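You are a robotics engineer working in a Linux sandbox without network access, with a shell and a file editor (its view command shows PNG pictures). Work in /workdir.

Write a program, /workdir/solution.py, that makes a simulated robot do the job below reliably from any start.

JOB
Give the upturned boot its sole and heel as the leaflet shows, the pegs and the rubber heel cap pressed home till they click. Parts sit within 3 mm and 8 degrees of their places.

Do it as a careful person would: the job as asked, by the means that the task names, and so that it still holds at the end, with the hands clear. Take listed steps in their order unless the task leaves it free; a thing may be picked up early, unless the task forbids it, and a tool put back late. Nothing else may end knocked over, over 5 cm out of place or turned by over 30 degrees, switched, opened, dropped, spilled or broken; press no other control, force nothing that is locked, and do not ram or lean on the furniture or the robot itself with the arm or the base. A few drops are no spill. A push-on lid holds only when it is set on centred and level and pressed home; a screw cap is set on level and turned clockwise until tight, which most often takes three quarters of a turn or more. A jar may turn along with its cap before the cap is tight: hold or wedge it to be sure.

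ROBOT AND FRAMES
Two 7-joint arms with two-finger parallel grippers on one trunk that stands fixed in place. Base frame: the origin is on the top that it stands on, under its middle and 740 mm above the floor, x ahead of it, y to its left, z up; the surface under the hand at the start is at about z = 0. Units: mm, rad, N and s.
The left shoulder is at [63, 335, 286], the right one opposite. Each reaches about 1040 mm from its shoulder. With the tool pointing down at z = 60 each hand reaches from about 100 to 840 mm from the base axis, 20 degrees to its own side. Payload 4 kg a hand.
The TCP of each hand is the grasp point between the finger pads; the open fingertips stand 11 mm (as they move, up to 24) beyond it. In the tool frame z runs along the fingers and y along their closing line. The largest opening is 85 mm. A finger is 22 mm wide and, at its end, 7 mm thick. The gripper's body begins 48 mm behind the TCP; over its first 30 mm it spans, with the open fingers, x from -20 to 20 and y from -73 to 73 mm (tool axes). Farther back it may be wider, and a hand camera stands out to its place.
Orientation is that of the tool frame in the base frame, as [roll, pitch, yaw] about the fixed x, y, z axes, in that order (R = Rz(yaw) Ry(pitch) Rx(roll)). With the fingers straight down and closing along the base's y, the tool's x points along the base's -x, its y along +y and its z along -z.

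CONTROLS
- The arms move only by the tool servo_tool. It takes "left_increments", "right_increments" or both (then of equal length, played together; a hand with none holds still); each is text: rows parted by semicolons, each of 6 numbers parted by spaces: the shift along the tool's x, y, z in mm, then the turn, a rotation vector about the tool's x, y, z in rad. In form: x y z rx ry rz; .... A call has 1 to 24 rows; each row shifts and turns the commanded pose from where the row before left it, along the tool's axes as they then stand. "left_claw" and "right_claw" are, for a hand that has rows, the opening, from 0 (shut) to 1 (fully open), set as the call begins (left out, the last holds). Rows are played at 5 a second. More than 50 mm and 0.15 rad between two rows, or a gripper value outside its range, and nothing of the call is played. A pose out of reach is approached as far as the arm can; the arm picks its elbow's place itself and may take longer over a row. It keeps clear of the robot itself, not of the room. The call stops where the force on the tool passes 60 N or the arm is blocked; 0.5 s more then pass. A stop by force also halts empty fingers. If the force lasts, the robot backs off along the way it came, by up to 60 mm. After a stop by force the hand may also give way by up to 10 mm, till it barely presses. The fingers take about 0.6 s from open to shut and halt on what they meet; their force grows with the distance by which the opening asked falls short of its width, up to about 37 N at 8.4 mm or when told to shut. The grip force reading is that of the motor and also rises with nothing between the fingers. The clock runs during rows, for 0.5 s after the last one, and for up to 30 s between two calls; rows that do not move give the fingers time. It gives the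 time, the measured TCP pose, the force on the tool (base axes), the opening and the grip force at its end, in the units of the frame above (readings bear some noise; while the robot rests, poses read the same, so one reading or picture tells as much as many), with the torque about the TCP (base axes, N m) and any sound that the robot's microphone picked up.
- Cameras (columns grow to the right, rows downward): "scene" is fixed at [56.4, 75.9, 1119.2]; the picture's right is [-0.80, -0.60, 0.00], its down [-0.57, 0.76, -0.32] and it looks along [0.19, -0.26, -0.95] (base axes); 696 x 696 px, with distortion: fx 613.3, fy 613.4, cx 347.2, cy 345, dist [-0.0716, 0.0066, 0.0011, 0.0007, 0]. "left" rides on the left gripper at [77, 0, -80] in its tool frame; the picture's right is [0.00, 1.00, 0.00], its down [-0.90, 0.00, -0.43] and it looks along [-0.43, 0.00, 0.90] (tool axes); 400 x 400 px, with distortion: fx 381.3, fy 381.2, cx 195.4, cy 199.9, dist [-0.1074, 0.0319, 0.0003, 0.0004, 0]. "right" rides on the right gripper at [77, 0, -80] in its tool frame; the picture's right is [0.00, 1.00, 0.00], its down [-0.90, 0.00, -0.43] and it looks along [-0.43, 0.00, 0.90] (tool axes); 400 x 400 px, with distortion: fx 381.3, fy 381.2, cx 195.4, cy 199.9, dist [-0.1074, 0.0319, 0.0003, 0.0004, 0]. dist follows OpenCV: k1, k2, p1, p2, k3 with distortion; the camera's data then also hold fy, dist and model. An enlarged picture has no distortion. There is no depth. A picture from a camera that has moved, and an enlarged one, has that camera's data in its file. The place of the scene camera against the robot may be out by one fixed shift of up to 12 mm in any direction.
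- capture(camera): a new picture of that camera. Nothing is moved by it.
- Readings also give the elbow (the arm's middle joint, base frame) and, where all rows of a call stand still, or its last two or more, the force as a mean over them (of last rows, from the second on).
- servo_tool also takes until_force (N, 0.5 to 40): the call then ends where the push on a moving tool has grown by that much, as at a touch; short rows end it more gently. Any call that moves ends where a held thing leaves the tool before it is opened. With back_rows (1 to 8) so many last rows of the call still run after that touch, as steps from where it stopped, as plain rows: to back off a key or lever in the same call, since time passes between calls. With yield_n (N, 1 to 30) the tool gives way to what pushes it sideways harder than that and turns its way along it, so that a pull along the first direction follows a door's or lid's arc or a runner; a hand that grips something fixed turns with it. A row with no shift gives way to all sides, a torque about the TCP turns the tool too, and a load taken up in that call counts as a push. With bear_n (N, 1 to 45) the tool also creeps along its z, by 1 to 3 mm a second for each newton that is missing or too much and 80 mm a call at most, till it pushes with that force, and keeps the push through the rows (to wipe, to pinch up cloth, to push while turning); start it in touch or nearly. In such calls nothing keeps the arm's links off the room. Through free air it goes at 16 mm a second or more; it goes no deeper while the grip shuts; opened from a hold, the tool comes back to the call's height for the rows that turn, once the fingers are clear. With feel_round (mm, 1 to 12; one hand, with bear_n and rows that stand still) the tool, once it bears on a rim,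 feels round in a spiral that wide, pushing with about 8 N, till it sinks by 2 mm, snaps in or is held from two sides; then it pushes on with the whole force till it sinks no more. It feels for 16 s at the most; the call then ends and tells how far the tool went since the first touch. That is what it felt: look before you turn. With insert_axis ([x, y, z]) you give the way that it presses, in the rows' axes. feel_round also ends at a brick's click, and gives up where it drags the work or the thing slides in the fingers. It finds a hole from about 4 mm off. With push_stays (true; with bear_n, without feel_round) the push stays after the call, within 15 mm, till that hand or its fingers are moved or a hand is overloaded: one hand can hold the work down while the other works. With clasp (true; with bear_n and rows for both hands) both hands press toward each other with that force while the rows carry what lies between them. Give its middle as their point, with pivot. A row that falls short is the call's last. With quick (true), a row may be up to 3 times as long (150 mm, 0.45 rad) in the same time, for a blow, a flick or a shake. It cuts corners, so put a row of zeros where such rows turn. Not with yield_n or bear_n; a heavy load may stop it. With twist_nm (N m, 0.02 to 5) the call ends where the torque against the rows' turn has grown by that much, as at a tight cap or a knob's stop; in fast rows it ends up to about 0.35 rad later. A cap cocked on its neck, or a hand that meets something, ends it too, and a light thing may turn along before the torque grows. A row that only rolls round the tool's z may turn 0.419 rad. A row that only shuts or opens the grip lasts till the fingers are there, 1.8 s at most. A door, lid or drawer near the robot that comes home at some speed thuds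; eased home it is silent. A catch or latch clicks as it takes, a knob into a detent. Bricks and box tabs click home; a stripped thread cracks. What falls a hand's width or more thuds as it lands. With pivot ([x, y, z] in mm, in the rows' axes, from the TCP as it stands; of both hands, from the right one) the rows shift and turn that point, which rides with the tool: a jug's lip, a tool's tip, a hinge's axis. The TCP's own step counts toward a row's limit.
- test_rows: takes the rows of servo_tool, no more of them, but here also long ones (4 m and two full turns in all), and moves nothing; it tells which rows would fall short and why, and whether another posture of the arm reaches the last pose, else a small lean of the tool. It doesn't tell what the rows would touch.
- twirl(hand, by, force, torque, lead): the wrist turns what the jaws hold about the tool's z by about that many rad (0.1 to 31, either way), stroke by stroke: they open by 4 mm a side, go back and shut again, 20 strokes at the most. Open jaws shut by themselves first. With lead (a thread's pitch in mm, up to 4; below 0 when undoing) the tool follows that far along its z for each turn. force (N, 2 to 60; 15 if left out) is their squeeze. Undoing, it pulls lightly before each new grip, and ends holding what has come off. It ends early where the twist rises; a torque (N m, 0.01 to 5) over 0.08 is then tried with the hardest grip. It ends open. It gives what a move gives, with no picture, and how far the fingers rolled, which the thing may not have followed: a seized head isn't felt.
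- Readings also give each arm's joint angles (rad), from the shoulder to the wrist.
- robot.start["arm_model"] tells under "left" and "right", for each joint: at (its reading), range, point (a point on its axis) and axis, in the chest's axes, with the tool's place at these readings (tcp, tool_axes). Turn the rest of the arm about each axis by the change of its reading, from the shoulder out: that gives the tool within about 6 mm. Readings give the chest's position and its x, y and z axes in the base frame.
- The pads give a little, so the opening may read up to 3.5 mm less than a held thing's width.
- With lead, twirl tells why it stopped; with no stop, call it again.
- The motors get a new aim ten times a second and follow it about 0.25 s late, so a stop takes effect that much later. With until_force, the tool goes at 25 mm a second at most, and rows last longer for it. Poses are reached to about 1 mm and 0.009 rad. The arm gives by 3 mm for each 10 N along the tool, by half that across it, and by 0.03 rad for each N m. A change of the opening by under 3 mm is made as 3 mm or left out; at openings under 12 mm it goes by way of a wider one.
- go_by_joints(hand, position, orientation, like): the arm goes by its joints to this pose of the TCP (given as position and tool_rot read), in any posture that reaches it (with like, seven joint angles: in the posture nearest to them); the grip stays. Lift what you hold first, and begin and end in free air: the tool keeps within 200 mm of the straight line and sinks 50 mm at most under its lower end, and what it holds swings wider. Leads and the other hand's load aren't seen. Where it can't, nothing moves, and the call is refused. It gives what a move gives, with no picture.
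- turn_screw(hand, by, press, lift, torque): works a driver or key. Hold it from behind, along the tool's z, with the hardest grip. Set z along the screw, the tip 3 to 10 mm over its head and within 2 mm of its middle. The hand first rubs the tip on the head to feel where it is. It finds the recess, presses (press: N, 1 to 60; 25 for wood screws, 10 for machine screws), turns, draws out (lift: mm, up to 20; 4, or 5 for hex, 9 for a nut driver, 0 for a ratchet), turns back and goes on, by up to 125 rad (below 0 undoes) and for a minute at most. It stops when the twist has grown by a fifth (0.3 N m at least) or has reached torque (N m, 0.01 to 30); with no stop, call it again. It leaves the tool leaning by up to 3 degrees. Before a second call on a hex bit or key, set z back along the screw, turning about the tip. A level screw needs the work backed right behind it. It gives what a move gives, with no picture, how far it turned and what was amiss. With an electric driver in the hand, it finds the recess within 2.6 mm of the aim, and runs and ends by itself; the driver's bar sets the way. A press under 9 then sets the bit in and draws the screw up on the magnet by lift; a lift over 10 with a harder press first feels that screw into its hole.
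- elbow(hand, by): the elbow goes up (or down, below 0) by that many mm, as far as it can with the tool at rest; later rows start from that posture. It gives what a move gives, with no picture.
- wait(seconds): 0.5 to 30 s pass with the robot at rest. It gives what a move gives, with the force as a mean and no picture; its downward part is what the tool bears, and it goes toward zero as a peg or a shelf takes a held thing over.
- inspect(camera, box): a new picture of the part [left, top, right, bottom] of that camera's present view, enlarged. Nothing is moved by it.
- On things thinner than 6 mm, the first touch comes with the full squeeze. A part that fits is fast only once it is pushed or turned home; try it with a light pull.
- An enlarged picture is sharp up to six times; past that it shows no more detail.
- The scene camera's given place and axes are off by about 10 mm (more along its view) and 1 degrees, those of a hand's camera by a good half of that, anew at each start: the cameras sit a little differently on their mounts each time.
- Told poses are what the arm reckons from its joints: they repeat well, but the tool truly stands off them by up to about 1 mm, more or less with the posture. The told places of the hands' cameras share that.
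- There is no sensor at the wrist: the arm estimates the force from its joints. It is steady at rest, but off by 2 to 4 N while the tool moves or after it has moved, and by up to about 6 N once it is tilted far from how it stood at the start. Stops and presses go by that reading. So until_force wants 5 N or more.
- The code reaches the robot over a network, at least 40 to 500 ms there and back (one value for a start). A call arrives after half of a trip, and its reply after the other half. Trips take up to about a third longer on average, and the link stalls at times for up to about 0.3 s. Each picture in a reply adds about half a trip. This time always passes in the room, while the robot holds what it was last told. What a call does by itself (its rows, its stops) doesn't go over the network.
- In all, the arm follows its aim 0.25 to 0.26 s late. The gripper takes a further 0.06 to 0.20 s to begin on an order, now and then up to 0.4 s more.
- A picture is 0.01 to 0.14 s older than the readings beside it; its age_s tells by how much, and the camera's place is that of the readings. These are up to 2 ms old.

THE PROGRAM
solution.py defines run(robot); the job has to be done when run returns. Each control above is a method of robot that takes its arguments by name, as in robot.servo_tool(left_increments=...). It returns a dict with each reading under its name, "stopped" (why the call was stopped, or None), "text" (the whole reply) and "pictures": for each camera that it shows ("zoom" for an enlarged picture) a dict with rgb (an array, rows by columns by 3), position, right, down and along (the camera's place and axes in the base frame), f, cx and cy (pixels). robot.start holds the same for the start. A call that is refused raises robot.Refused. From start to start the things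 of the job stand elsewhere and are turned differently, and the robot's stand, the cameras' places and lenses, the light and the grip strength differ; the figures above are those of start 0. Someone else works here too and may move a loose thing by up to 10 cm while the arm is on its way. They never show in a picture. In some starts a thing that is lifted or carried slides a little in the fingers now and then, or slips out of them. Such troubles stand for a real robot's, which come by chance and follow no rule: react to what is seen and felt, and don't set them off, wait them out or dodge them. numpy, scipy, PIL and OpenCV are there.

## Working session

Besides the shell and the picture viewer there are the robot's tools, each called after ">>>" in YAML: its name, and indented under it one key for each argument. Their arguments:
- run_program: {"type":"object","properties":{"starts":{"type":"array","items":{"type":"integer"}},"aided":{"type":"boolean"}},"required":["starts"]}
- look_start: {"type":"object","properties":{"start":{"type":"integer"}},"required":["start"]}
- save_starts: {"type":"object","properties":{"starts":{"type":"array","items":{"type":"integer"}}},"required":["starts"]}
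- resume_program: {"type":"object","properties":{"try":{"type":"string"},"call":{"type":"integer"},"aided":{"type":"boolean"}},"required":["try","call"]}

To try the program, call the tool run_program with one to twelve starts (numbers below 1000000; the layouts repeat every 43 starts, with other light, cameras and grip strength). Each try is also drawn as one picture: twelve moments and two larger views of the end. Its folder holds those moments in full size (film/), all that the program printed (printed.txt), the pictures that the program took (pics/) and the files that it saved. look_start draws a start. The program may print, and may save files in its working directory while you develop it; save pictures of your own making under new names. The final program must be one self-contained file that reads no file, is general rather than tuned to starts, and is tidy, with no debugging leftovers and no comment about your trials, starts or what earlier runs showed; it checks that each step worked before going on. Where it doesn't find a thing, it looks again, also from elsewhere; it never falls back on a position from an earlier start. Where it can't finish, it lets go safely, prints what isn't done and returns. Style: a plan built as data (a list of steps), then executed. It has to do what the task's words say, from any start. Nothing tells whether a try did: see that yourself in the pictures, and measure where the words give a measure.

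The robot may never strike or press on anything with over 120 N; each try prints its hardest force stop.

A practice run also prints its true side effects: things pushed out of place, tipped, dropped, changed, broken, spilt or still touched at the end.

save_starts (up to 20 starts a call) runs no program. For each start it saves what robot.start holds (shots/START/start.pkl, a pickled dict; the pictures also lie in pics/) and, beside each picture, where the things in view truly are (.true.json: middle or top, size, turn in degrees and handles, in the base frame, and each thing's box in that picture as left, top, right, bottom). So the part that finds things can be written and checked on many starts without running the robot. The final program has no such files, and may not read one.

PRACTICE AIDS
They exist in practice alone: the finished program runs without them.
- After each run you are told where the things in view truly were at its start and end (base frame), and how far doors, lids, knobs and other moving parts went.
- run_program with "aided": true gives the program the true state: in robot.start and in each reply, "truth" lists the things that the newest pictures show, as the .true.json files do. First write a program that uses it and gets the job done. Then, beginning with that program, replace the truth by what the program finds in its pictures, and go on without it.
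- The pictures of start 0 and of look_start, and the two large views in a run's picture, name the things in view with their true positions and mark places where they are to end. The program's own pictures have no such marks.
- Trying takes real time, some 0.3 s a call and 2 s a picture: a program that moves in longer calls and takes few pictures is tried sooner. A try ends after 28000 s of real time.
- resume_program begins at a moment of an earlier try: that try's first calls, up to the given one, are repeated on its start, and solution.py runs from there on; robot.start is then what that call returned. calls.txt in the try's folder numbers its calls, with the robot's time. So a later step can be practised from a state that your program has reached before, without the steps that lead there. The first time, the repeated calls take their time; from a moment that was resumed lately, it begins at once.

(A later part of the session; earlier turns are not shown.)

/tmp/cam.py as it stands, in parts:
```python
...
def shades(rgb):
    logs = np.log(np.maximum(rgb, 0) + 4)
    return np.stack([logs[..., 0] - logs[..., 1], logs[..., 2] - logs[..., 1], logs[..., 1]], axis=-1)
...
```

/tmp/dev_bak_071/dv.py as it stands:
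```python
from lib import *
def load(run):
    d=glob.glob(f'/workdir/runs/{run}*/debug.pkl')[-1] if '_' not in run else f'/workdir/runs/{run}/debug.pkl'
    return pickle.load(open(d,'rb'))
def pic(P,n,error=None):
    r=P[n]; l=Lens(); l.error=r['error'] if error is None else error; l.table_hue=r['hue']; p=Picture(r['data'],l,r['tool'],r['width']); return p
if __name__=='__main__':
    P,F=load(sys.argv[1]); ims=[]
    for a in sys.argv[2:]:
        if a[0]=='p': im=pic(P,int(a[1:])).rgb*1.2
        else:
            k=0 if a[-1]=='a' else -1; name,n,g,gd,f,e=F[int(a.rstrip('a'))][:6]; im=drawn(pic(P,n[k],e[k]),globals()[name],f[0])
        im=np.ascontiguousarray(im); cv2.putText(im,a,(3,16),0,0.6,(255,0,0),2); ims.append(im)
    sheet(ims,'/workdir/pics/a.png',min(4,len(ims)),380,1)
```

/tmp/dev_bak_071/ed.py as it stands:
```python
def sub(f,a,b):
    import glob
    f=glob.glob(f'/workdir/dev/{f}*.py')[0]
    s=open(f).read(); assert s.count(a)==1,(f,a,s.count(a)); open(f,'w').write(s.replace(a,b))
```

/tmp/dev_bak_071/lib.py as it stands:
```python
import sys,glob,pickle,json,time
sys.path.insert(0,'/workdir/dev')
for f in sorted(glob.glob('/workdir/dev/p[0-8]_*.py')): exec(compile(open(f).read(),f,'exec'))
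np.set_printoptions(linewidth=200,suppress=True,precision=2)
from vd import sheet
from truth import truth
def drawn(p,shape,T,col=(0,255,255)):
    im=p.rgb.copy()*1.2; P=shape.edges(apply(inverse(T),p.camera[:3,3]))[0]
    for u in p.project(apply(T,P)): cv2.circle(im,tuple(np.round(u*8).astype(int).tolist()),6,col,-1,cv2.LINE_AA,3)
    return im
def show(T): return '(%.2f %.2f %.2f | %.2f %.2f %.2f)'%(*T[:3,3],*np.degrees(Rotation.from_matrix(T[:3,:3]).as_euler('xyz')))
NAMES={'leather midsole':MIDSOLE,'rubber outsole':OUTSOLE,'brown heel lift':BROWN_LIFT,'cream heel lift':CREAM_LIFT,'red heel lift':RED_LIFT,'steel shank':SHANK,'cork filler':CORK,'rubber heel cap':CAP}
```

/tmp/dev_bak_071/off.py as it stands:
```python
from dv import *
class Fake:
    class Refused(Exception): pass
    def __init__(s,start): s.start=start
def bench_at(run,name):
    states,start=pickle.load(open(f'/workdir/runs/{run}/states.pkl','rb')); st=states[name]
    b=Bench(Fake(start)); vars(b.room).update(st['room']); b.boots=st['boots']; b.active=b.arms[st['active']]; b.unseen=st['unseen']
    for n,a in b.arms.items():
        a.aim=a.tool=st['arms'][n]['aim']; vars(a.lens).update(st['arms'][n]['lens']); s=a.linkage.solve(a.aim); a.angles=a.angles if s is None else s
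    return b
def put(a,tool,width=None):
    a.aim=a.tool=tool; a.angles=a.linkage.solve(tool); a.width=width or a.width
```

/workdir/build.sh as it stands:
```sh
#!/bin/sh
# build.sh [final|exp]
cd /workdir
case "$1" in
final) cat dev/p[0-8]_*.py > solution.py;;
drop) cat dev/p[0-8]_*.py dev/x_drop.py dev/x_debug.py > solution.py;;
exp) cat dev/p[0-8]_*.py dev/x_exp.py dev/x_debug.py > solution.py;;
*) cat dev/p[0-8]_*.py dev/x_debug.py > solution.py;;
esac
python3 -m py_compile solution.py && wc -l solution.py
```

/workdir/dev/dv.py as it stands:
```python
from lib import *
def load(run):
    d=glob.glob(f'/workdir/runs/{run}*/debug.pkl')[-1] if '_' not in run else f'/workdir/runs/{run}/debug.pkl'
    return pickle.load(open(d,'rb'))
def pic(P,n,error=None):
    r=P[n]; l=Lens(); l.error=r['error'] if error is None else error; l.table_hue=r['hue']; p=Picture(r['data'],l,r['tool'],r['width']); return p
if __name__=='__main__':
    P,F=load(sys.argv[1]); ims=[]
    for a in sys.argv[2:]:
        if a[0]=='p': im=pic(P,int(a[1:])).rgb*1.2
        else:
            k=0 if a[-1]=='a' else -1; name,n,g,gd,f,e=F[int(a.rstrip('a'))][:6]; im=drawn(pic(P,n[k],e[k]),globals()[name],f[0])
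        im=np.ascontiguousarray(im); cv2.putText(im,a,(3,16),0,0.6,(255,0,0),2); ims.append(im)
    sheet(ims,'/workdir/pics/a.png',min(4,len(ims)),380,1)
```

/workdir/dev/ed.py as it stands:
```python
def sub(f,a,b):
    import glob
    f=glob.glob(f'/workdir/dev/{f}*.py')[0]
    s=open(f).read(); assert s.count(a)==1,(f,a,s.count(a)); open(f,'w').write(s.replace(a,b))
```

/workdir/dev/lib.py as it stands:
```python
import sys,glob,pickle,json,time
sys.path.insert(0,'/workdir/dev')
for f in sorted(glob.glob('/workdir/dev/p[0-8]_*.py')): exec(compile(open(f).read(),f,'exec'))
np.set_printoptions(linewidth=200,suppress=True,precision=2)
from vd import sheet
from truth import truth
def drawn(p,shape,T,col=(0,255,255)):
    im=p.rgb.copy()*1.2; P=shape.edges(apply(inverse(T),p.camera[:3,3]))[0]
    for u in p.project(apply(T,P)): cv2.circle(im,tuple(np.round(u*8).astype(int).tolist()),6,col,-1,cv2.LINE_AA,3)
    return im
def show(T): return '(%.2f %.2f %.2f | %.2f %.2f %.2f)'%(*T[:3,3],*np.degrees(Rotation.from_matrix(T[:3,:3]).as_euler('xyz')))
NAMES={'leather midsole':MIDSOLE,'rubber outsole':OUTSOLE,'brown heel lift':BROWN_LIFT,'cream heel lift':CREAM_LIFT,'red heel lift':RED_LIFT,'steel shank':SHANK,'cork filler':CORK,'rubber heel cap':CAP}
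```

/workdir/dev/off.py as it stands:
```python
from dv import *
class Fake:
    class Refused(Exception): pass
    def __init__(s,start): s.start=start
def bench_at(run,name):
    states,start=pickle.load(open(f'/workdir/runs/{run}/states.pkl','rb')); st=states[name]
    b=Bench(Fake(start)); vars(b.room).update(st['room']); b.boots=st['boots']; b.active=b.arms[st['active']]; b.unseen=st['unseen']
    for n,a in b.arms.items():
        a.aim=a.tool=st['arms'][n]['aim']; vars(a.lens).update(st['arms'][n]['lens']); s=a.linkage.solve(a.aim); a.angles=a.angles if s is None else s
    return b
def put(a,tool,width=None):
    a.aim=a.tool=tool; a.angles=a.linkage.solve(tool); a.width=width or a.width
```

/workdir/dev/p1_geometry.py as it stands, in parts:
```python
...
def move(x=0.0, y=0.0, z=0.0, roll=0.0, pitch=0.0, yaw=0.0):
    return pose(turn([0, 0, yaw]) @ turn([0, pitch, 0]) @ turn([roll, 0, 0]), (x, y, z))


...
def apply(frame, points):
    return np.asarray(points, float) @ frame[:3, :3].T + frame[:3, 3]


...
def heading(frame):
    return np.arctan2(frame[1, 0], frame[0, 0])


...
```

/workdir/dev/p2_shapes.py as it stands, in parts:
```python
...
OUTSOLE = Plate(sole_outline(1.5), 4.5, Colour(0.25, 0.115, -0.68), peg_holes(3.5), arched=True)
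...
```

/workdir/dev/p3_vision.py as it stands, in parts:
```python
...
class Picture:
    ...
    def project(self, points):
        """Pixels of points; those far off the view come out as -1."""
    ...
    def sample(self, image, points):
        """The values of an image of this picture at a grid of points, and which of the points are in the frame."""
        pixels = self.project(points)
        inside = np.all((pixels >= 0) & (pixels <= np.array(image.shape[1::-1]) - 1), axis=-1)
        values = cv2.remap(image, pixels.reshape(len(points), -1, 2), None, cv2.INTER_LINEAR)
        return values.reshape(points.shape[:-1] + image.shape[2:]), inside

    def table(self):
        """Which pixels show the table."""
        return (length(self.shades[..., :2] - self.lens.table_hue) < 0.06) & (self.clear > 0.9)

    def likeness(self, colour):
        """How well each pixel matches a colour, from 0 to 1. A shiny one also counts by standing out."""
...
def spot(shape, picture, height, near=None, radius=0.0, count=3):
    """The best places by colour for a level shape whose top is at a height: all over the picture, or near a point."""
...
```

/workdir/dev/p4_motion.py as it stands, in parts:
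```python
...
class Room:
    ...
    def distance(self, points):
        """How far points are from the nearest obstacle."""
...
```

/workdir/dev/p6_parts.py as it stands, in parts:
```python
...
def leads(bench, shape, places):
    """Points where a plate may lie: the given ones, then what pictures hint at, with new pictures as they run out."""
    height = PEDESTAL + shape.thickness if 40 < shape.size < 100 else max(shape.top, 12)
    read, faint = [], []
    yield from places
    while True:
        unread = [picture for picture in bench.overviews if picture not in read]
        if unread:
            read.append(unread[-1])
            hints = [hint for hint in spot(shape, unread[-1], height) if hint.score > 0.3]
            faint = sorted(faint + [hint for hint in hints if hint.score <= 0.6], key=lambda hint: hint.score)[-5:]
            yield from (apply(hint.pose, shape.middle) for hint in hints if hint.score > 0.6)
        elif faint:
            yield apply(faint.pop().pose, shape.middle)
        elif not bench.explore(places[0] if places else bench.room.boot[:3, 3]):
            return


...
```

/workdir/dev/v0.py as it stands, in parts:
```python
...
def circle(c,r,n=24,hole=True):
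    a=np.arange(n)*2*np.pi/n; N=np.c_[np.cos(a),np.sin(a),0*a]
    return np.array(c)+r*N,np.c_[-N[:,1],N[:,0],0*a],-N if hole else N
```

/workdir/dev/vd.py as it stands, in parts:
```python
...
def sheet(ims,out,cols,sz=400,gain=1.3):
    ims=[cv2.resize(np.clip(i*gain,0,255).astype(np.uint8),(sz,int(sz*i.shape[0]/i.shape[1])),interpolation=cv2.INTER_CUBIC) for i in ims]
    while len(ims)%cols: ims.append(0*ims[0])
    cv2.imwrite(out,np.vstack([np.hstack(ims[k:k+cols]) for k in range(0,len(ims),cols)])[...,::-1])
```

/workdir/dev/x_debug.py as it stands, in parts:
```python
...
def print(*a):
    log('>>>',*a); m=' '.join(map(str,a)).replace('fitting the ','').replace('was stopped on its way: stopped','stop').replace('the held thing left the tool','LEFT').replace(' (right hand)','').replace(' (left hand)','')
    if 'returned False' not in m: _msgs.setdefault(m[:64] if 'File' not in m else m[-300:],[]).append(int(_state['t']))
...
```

View /workdir/pics/a.png

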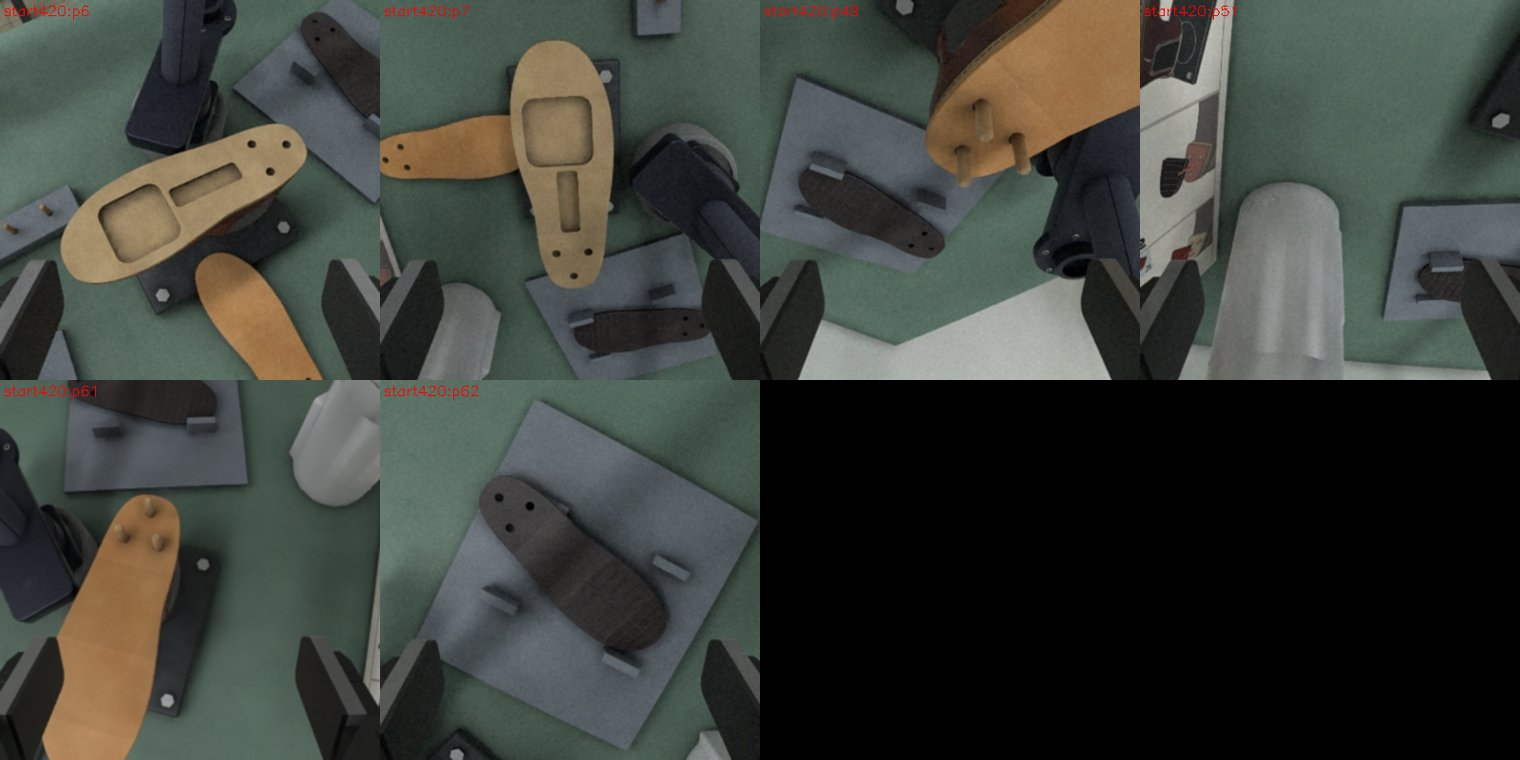

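```bash
cd /workdir/dev; cat > /tmp/v5.py <<'E'
from off import *
b=bench_at('137_start420','rubber outsole')
if isinstance(b,tuple): b=b[0]
H=[]
for i,p in enumerate(b.overviews):
    for h in spot(OUTSOLE,p,12):
        q=apply(h.pose,OUTSOLE.middle)
        if h.score>0.25: H.append((round(h.score,2),i,q[:2].round().tolist(),round(float(b.room.distance(q[None])[0]))))
print(len(b.overviews)); print(*sorted(H,reverse=True)[:14],sep='\n')
from dv import load,pic
P,F=load('137_start420')
for n in (6,49,62):
    p=pic(P,n); fr=move(-194,126,16,yaw=np.radians(46)); pts=apply(fr,OUTSOLE.inner*[1,.5,1])
    v,ins=p.sample(p.shades,pts[:,None]); v=v[ins]; t=p.table()
    print(n,(np.median(v,0)-[*p.lens.table_hue,np.median(p.shades[...,2][t])]).round(2),v.std(0).round(2))
print(OUTSOLE.colour)
E
PYTHONPATH=.:$PYTHONPATH python3 /tmp/v5.py
```

```text
0

6 [ 0.26  0.11 -0.8 ] [0.03 0.02 0.16]
49 [ 0.25  0.11 -0.77] [0.03 0.02 0.13]
62 [ 0.24  0.12 -0.65] [0.04 0.03 0.33]
Colour(red=0.25, blue=0.115, light=-0.68, hue_spread=0.06, light_spread=0.35, shiny=False)
```

```bash
cd /workdir/dev; cat > /tmp/v6.py <<'E'
from dv import *
P,F=load('137_start420'); ims=[]
for n in (6,7,49,62):
    p=pic(P,n); l=p.likeness(OUTSOLE.colour); im=np.ascontiguousarray(np.dstack([l*255]*3))
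    for h in spot(OUTSOLE,p,12):
        print(n,round(h.score,2),apply(h.pose,OUTSOLE.middle).round(),round(np.degrees(heading(h.pose))))
        for q in p.project(apply(h.pose,OUTSOLE.points)): cv2.circle(im,tuple(int(v) for v in q),1,(255,0,0),-1)
    ims.append(im)
sheet(ims,'/workdir/pics/a.png',4,380,1)
E
PYTHONPATH=.:$PYTHONPATH python3 /tmp/v6.py; grep -n "^def stencil" -A20 p3_*.py | tail -9
```

```text
6 0.5 [-146.  182.   12.] -144
6 0.17 [-228.  137.   12.] 18
7 0.26 [-140.  177.   12.] -150
49 0.3 [-145.  178.   12.] -144
49 0.16 [-227.  134.   12.] 18
62 0.62 [-139.  184.   12.] 48
279-        for loop in loops:
280-            corners = (loop - shape.middle[:2]) @ turn(yaw * UP)[:2, :2].T / cell + half
281-            cv2.fillPoly(mask, [np.int32(np.round(corners * 16))], 1, shift=4)
282-        return mask > 0
283-
284-    body, holes = filled([shape.outline]), filled(shape.holes)
285-    outside = cv2.distanceTransform(np.uint8(~body), cv2.DIST_L2, 3) * cell
286-    ring, body = (outside > 2) & (outside < 9), body & ~holes
287-    return np.float32(body / body.sum() - 1.6 * ring / ring.sum() - 0.12 * holes / max(holes.sum(), 1))
```

View /workdir/pics/a.png

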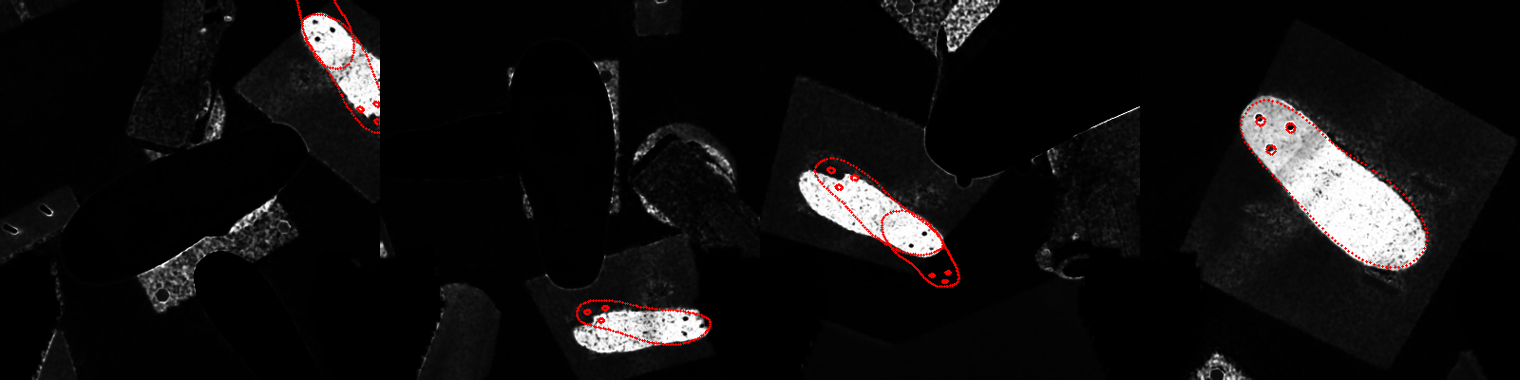

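```bash
cd /workdir/dev; cat > /tmp/e4.py <<'E'
from ed import *
sub('p6','''            hints = [hint for hint in spot(shape, unread[-1], height) if hint.score > 0.3]
''','''            hints = [hint for hint in spot(shape, unread[-1], height) if hint.score > (0.2 if shape.arched else 0.3)]
''')
E
PYTHONPATH=.:$PYTHONPATH python3 /tmp/e4.py; cd ..; ./build.sh; awk 'length>120' dev/p[0-8]_*.py; sed -n 288,449p dev/p7_*.py
```

```text
2192 solution.py
        middle = apply(self.bench.room.boot @ self.step.seat, self.step.shape.middle)
        if length((self.places[0] - middle) * [1, 1, 0.4]) > 7:
            return False
        self.arm = self.bench.active
        in_view = self.arm.view(middle, 130 + self.step.shape.size / 3, (-10, 0, 10, 55))
        return in_view and (self.check() or self.settle())

    def choose_grip(self):
        """The arm and the grip for the part as it lies, or None."""
        found, picture = self.found, self.bench.overviews[-1]
        bare, near, choices = np.float32(picture.table()), 6 + found.shape.size / 7, []
        for cost, grip in grip_choices(self.step, found, found.pose, (0, 10, -10)):
            tool = taking(self.bench, self.step, found.pose, grip)
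            tips = apply(tool, fingertip(grip.width) * UP)
            cost += sum(more for place, axis, more in self.tried
                        if length(tips - place) < max(near, 2 * more) and abs(axis @ tool[:3, 1]) > 0.9)
            cost += crowding(self.bench.room, picture, bare, tool, grip.width)
            choices += [(cost + 2 * self.used[arm, grip.tool.tobytes()] + 4 * arm.balks, arm, grip)
                        for arm in self.bench.arms.values()]
        return best_grip(self.bench, self.step, found.pose, found.side, choices)

    def stroke(self, moves):
        """Brings the shut fingertips down at a place and draws them along a way: the first such move within reach."""
        bench = self.bench
        for place, way in moves:
            grips = grips_at(move(*place), range(0, 360, 30), 0, pitches=(0, 20, -20, -32, 45, 57))
            choices = [(sum(effort(arm, end, 0, approach(end, HOVER)) for end in (tool, move(*way) @ tool))
                        + 8 * tool[2, 2], arm, tool) for (tool, *_), arm in product(grips, bench.arms.values())]
            cost, arm, tool = min(choices, key=first)
            if cost < np.inf:
                self.arm = arm
                bench.make_way(arm, tool[:3, 3])
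                arm.open(0)
                arm.travel(approach(tool, HOVER))
                arm.glide(approach(tool, 15), until_force=15)
                arm.line(raised(tool, -12), 2, until_force=8)
                arm.line(raised(arm.aim, -3), 1.5)
                arm.line(move(*way[:2], -1) @ arm.aim, 5, until_force=15)
                arm.line(approach(arm.aim, HOVER))
                self.places.insert(0, place * [1, 1, 0] + way + 10 * UP)
                return

    def drag_out(self):
        """Bears on a part that lies awkwardly, and drags it toward open table."""
        bench, room, (shape, _, frame, _, _) = self.bench, self.bench.room, self.found
        bench.left.barred, bench.right.barred, self.tried = [], [], []
        points = apply(frame, shape.inner[::3])
        least = min(room.distance(points).min(), 0) - 3
        ways = [way for way in DRAG * COMPASS if room.distance(points + way / 2).min() > least]
        ways.sort(key=lambda way: -np.mean(np.minimum(room.free_space(points + way), 25)
                                           + np.minimum(room.distance(points + 2 * way + 100 * UP), 90)))
        shares = (0,) if shape is PEG else (0, -0.3, 0.3)
        sites = [apply(frame, shape.middle + [share * shape.size, 0, 0]) for share in shares]
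        self.stroke((site, way) for way, site in product(ways[:4], sites))

    def topple(self):
        """Pushes over what looks like the part standing on its edge."""
        frame = on_edge(self.bench, self.step.shape, self.toppled)
        if frame is not None:
            middle, across = frame[:3, 3], DRAG * frame[:3, 1]
            self.toppled.append(middle)
            ways = sorted((across, -across), key=lambda way: -self.bench.room.free_space(middle + way))
            self.stroke((middle - 0.55 * way + 21 * UP, way) for way in ways)

    def pick(self):
        """Measures the part from just above, takes it and lifts it."""
        bench, step, (shape, _, frame, spread, pictures) = self.bench, self.step, self.found
        standing = shape is PEG and frame[2, 2] > 0.7
        low = self.places[0][2] < CLUTTER and not standing
        choice = None if low and sum(cost >= 5 for _, _, cost in self.tried) >= 3 else self.choose_grip()
        if choice is None:
            if low:
                self.drag_out()
            raise Trouble("no hand could take it where it lay")
        self.arm, self.grip = arm, grip = choice
        arm.clicked = False
        bench.make_way(arm, frame[:3, 3], bench.room.boot[:3, 3])
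        tool = taking(bench, step, frame, grip)
        self.tried.append([apply(tool, fingertip(grip.width) * UP), tool[:3, 1], 1.5])
        self.used[arm, grip.tool.tobytes()] += 1
        arm.open(grip.width + PLAY)
        arm.travel(approach(tool, HOVER))
        pictures = pictures + [arm.look(corners(shape, frame, 8))]
        found = fit(shape, pictures, frame, spread, 4, above(SLOT_DEPTH + 2) if standing else everywhere)
        if found.support < 0.5:
            self.mistakes.append(self.places[0])
            raise Trouble("it does not lie where it was seen")
        tool = taking(bench, step, found.pose, grip)
        arm.glide(approach(tool, 24), until_force=15)
        # For what is hard to catch, the fingers go on down till their tips press.
        deep = int(grip.slant > 0 or self.tumbled and step.shape in (PEG, SHANK) and not standing)
        touched = arm.line(raised(tool, -4 * deep), 3 - deep, until_force=8)["stopped"]
        if arm.tool[2, 3] - tool[2, 3] > 3 + deep:
            self.tried[-1][2] = 15
            raise Trouble("the fingers met something on their way down")
        if deep and touched:
            arm.line(raised(arm.aim, -3.5), 2)
        arm.open(max(grip.width - grip.squeeze, 0))
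        self.held = inverse(arm.tool) @ found.pose @ grip.tool @ inverse(skewed(grip, found.pose, -grip.skew).tool)
        self.misses, self.probes, self.found = 0, chain([np.zeros(3)], self.ring), self.found._replace(pose=found.pose)
        if self.is_squashed() and step.grips is sole_grips:
            self.step, self.tried = step._replace(grips=soft_sole_grips), [[*self.tried[-1][:2], 0]]
            if abs(grip.tool[0, 3] - SOLE_BALANCE) > 12:
                self.let_go(approach(arm.aim, 24))
                raise Trouble("it yields, and has to be taken by its middle")
        self.tried[-1][2] = 5
        if not self.is_gripped():
            self.let_go(approach(arm.aim, 24))
            raise Trouble("the fingers did not close on it")
        arm.load = np.c_[apply(self.held, shape.inner[::4]), np.full(len(shape.inner[::4]), 4)]
        self.lift()
        if arm.grip_force < 15 and not shape.arched:        # fingers that were held back by the table need a new order
            arm.open(max(grip.width - grip.squeeze, 0) + 3.5)
        self.tried[-1][2] = 1.5

    def lift(self):
        """Lifts the part. One that hangs askew on a peg is levelled first, or it would draw the peg out; one that lies
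        under the boot is drawn out from there."""
        arm, step, seat = self.arm, self.step, self.bench.boots[self.arm.name] @ self.step.seat
        holes = apply(inverse(seat) @ arm.tool @ self.held, np.c_[HOLES, np.zeros(3)])
        if step.entry > step.rim and length(holes[:, :2] - HOLES).min() < 2.5 and holes[:, 2].min() < step.entry:
            arm.line(raised(seat, min(holes[:, 2].max(), step.entry + 1)) @ inverse(self.held), 1.5, until_force=7)
        balls = placed(arm.aim, np.vstack([arm.load, hand_balls(arm.width)]))
        ways = 30 * AROUND * (balls[:, 2].min() < CLUTTER) + 45 * UP
        gaps = [min(np.min(self.bench.room.distance(balls[:, :3] + way) - balls[:, 3]), 10)
                - 50 * (arm.solve(move(*way) @ arm.aim) is None) for way in ways]
        top = move(*ways[np.argmax(gaps)]) @ arm.aim
        if length((top - arm.aim)[:2, 3]) > 1:
            arm.glide(raised(arm.aim, 10), 5)
            arm.glide(raised(top, -22), 8, until_force=15)
        arm.glide(top, 8)

    def measure(self):
        """Measures how the part sits in the fingers, where it may have slid or yielded. Tells whether it was seen."""
        arm, shape = self.arm, self.found.shape
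        if self.step.shape in (OUTSOLE, CAP) and arm.width < self.grip.width - (2.5 if shape.arched else 1):
            shape = shape.reshaped(*1 + ((arm.width + 0.2) / self.grip.width - 1) * self.held[1, :2] ** 2)
        sighted = inverse(arm.told_mount) @ self.held
        tips = move(z=-fingertip(arm.width)) @ self.held @ move(*shape.middle)
        picture = arm.look(corners(shape, arm.tool @ self.held, 12))
        frame = picture.told @ sighted

        def off_the_pads(points):
            x, y, z = np.moveaxis(apply(self.held, points), -1, 0)
            return (np.abs(x) > PAD_HALF_WIDTH + 2) | (np.abs(y) < arm.width / 2 - 4) | (z > fingertip(arm.width) + 2)

        def between_pads(frame):
            x, _, z = apply(inverse(arm.tool) @ frame, shape.inner).T
            return np.any((np.abs(x) < PAD_HALF_WIDTH) & (z < fingertip(arm.width) - 0.5))

        best = None
        for give in (0, 5, 12):
            if shape is PEG:
                sag = give * np.r_[arm.tool[2, :3] * [1, 0, 1], 0, 0, 0]
                spread, keep = doubt(0.3, 0.3, 0.4, 0.01, 0.01, 0.01) + np.outer(sag, sag), off_the_pads
            else:
                spread, keep = doubt(1 + give, 0.5, 0.6 + 0.6 * give, 0.015, 0.03 + 0.03 * give, 0.009), everywhere
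                spread += doubt(0, 0, 20, 1, 0, 0) * self.grip.slant ** 2
                spread += doubt(10, 0, 0, 0, 0, 0.4) * self.grip.skew ** 2
            found = fit(shape, [picture], frame, doubt_at(tips, spread), 3 + give, keep)
            if best is None or found.support > max(best.support + 0.1, 0.5) and between_pads(found.pose):
                best = found
```

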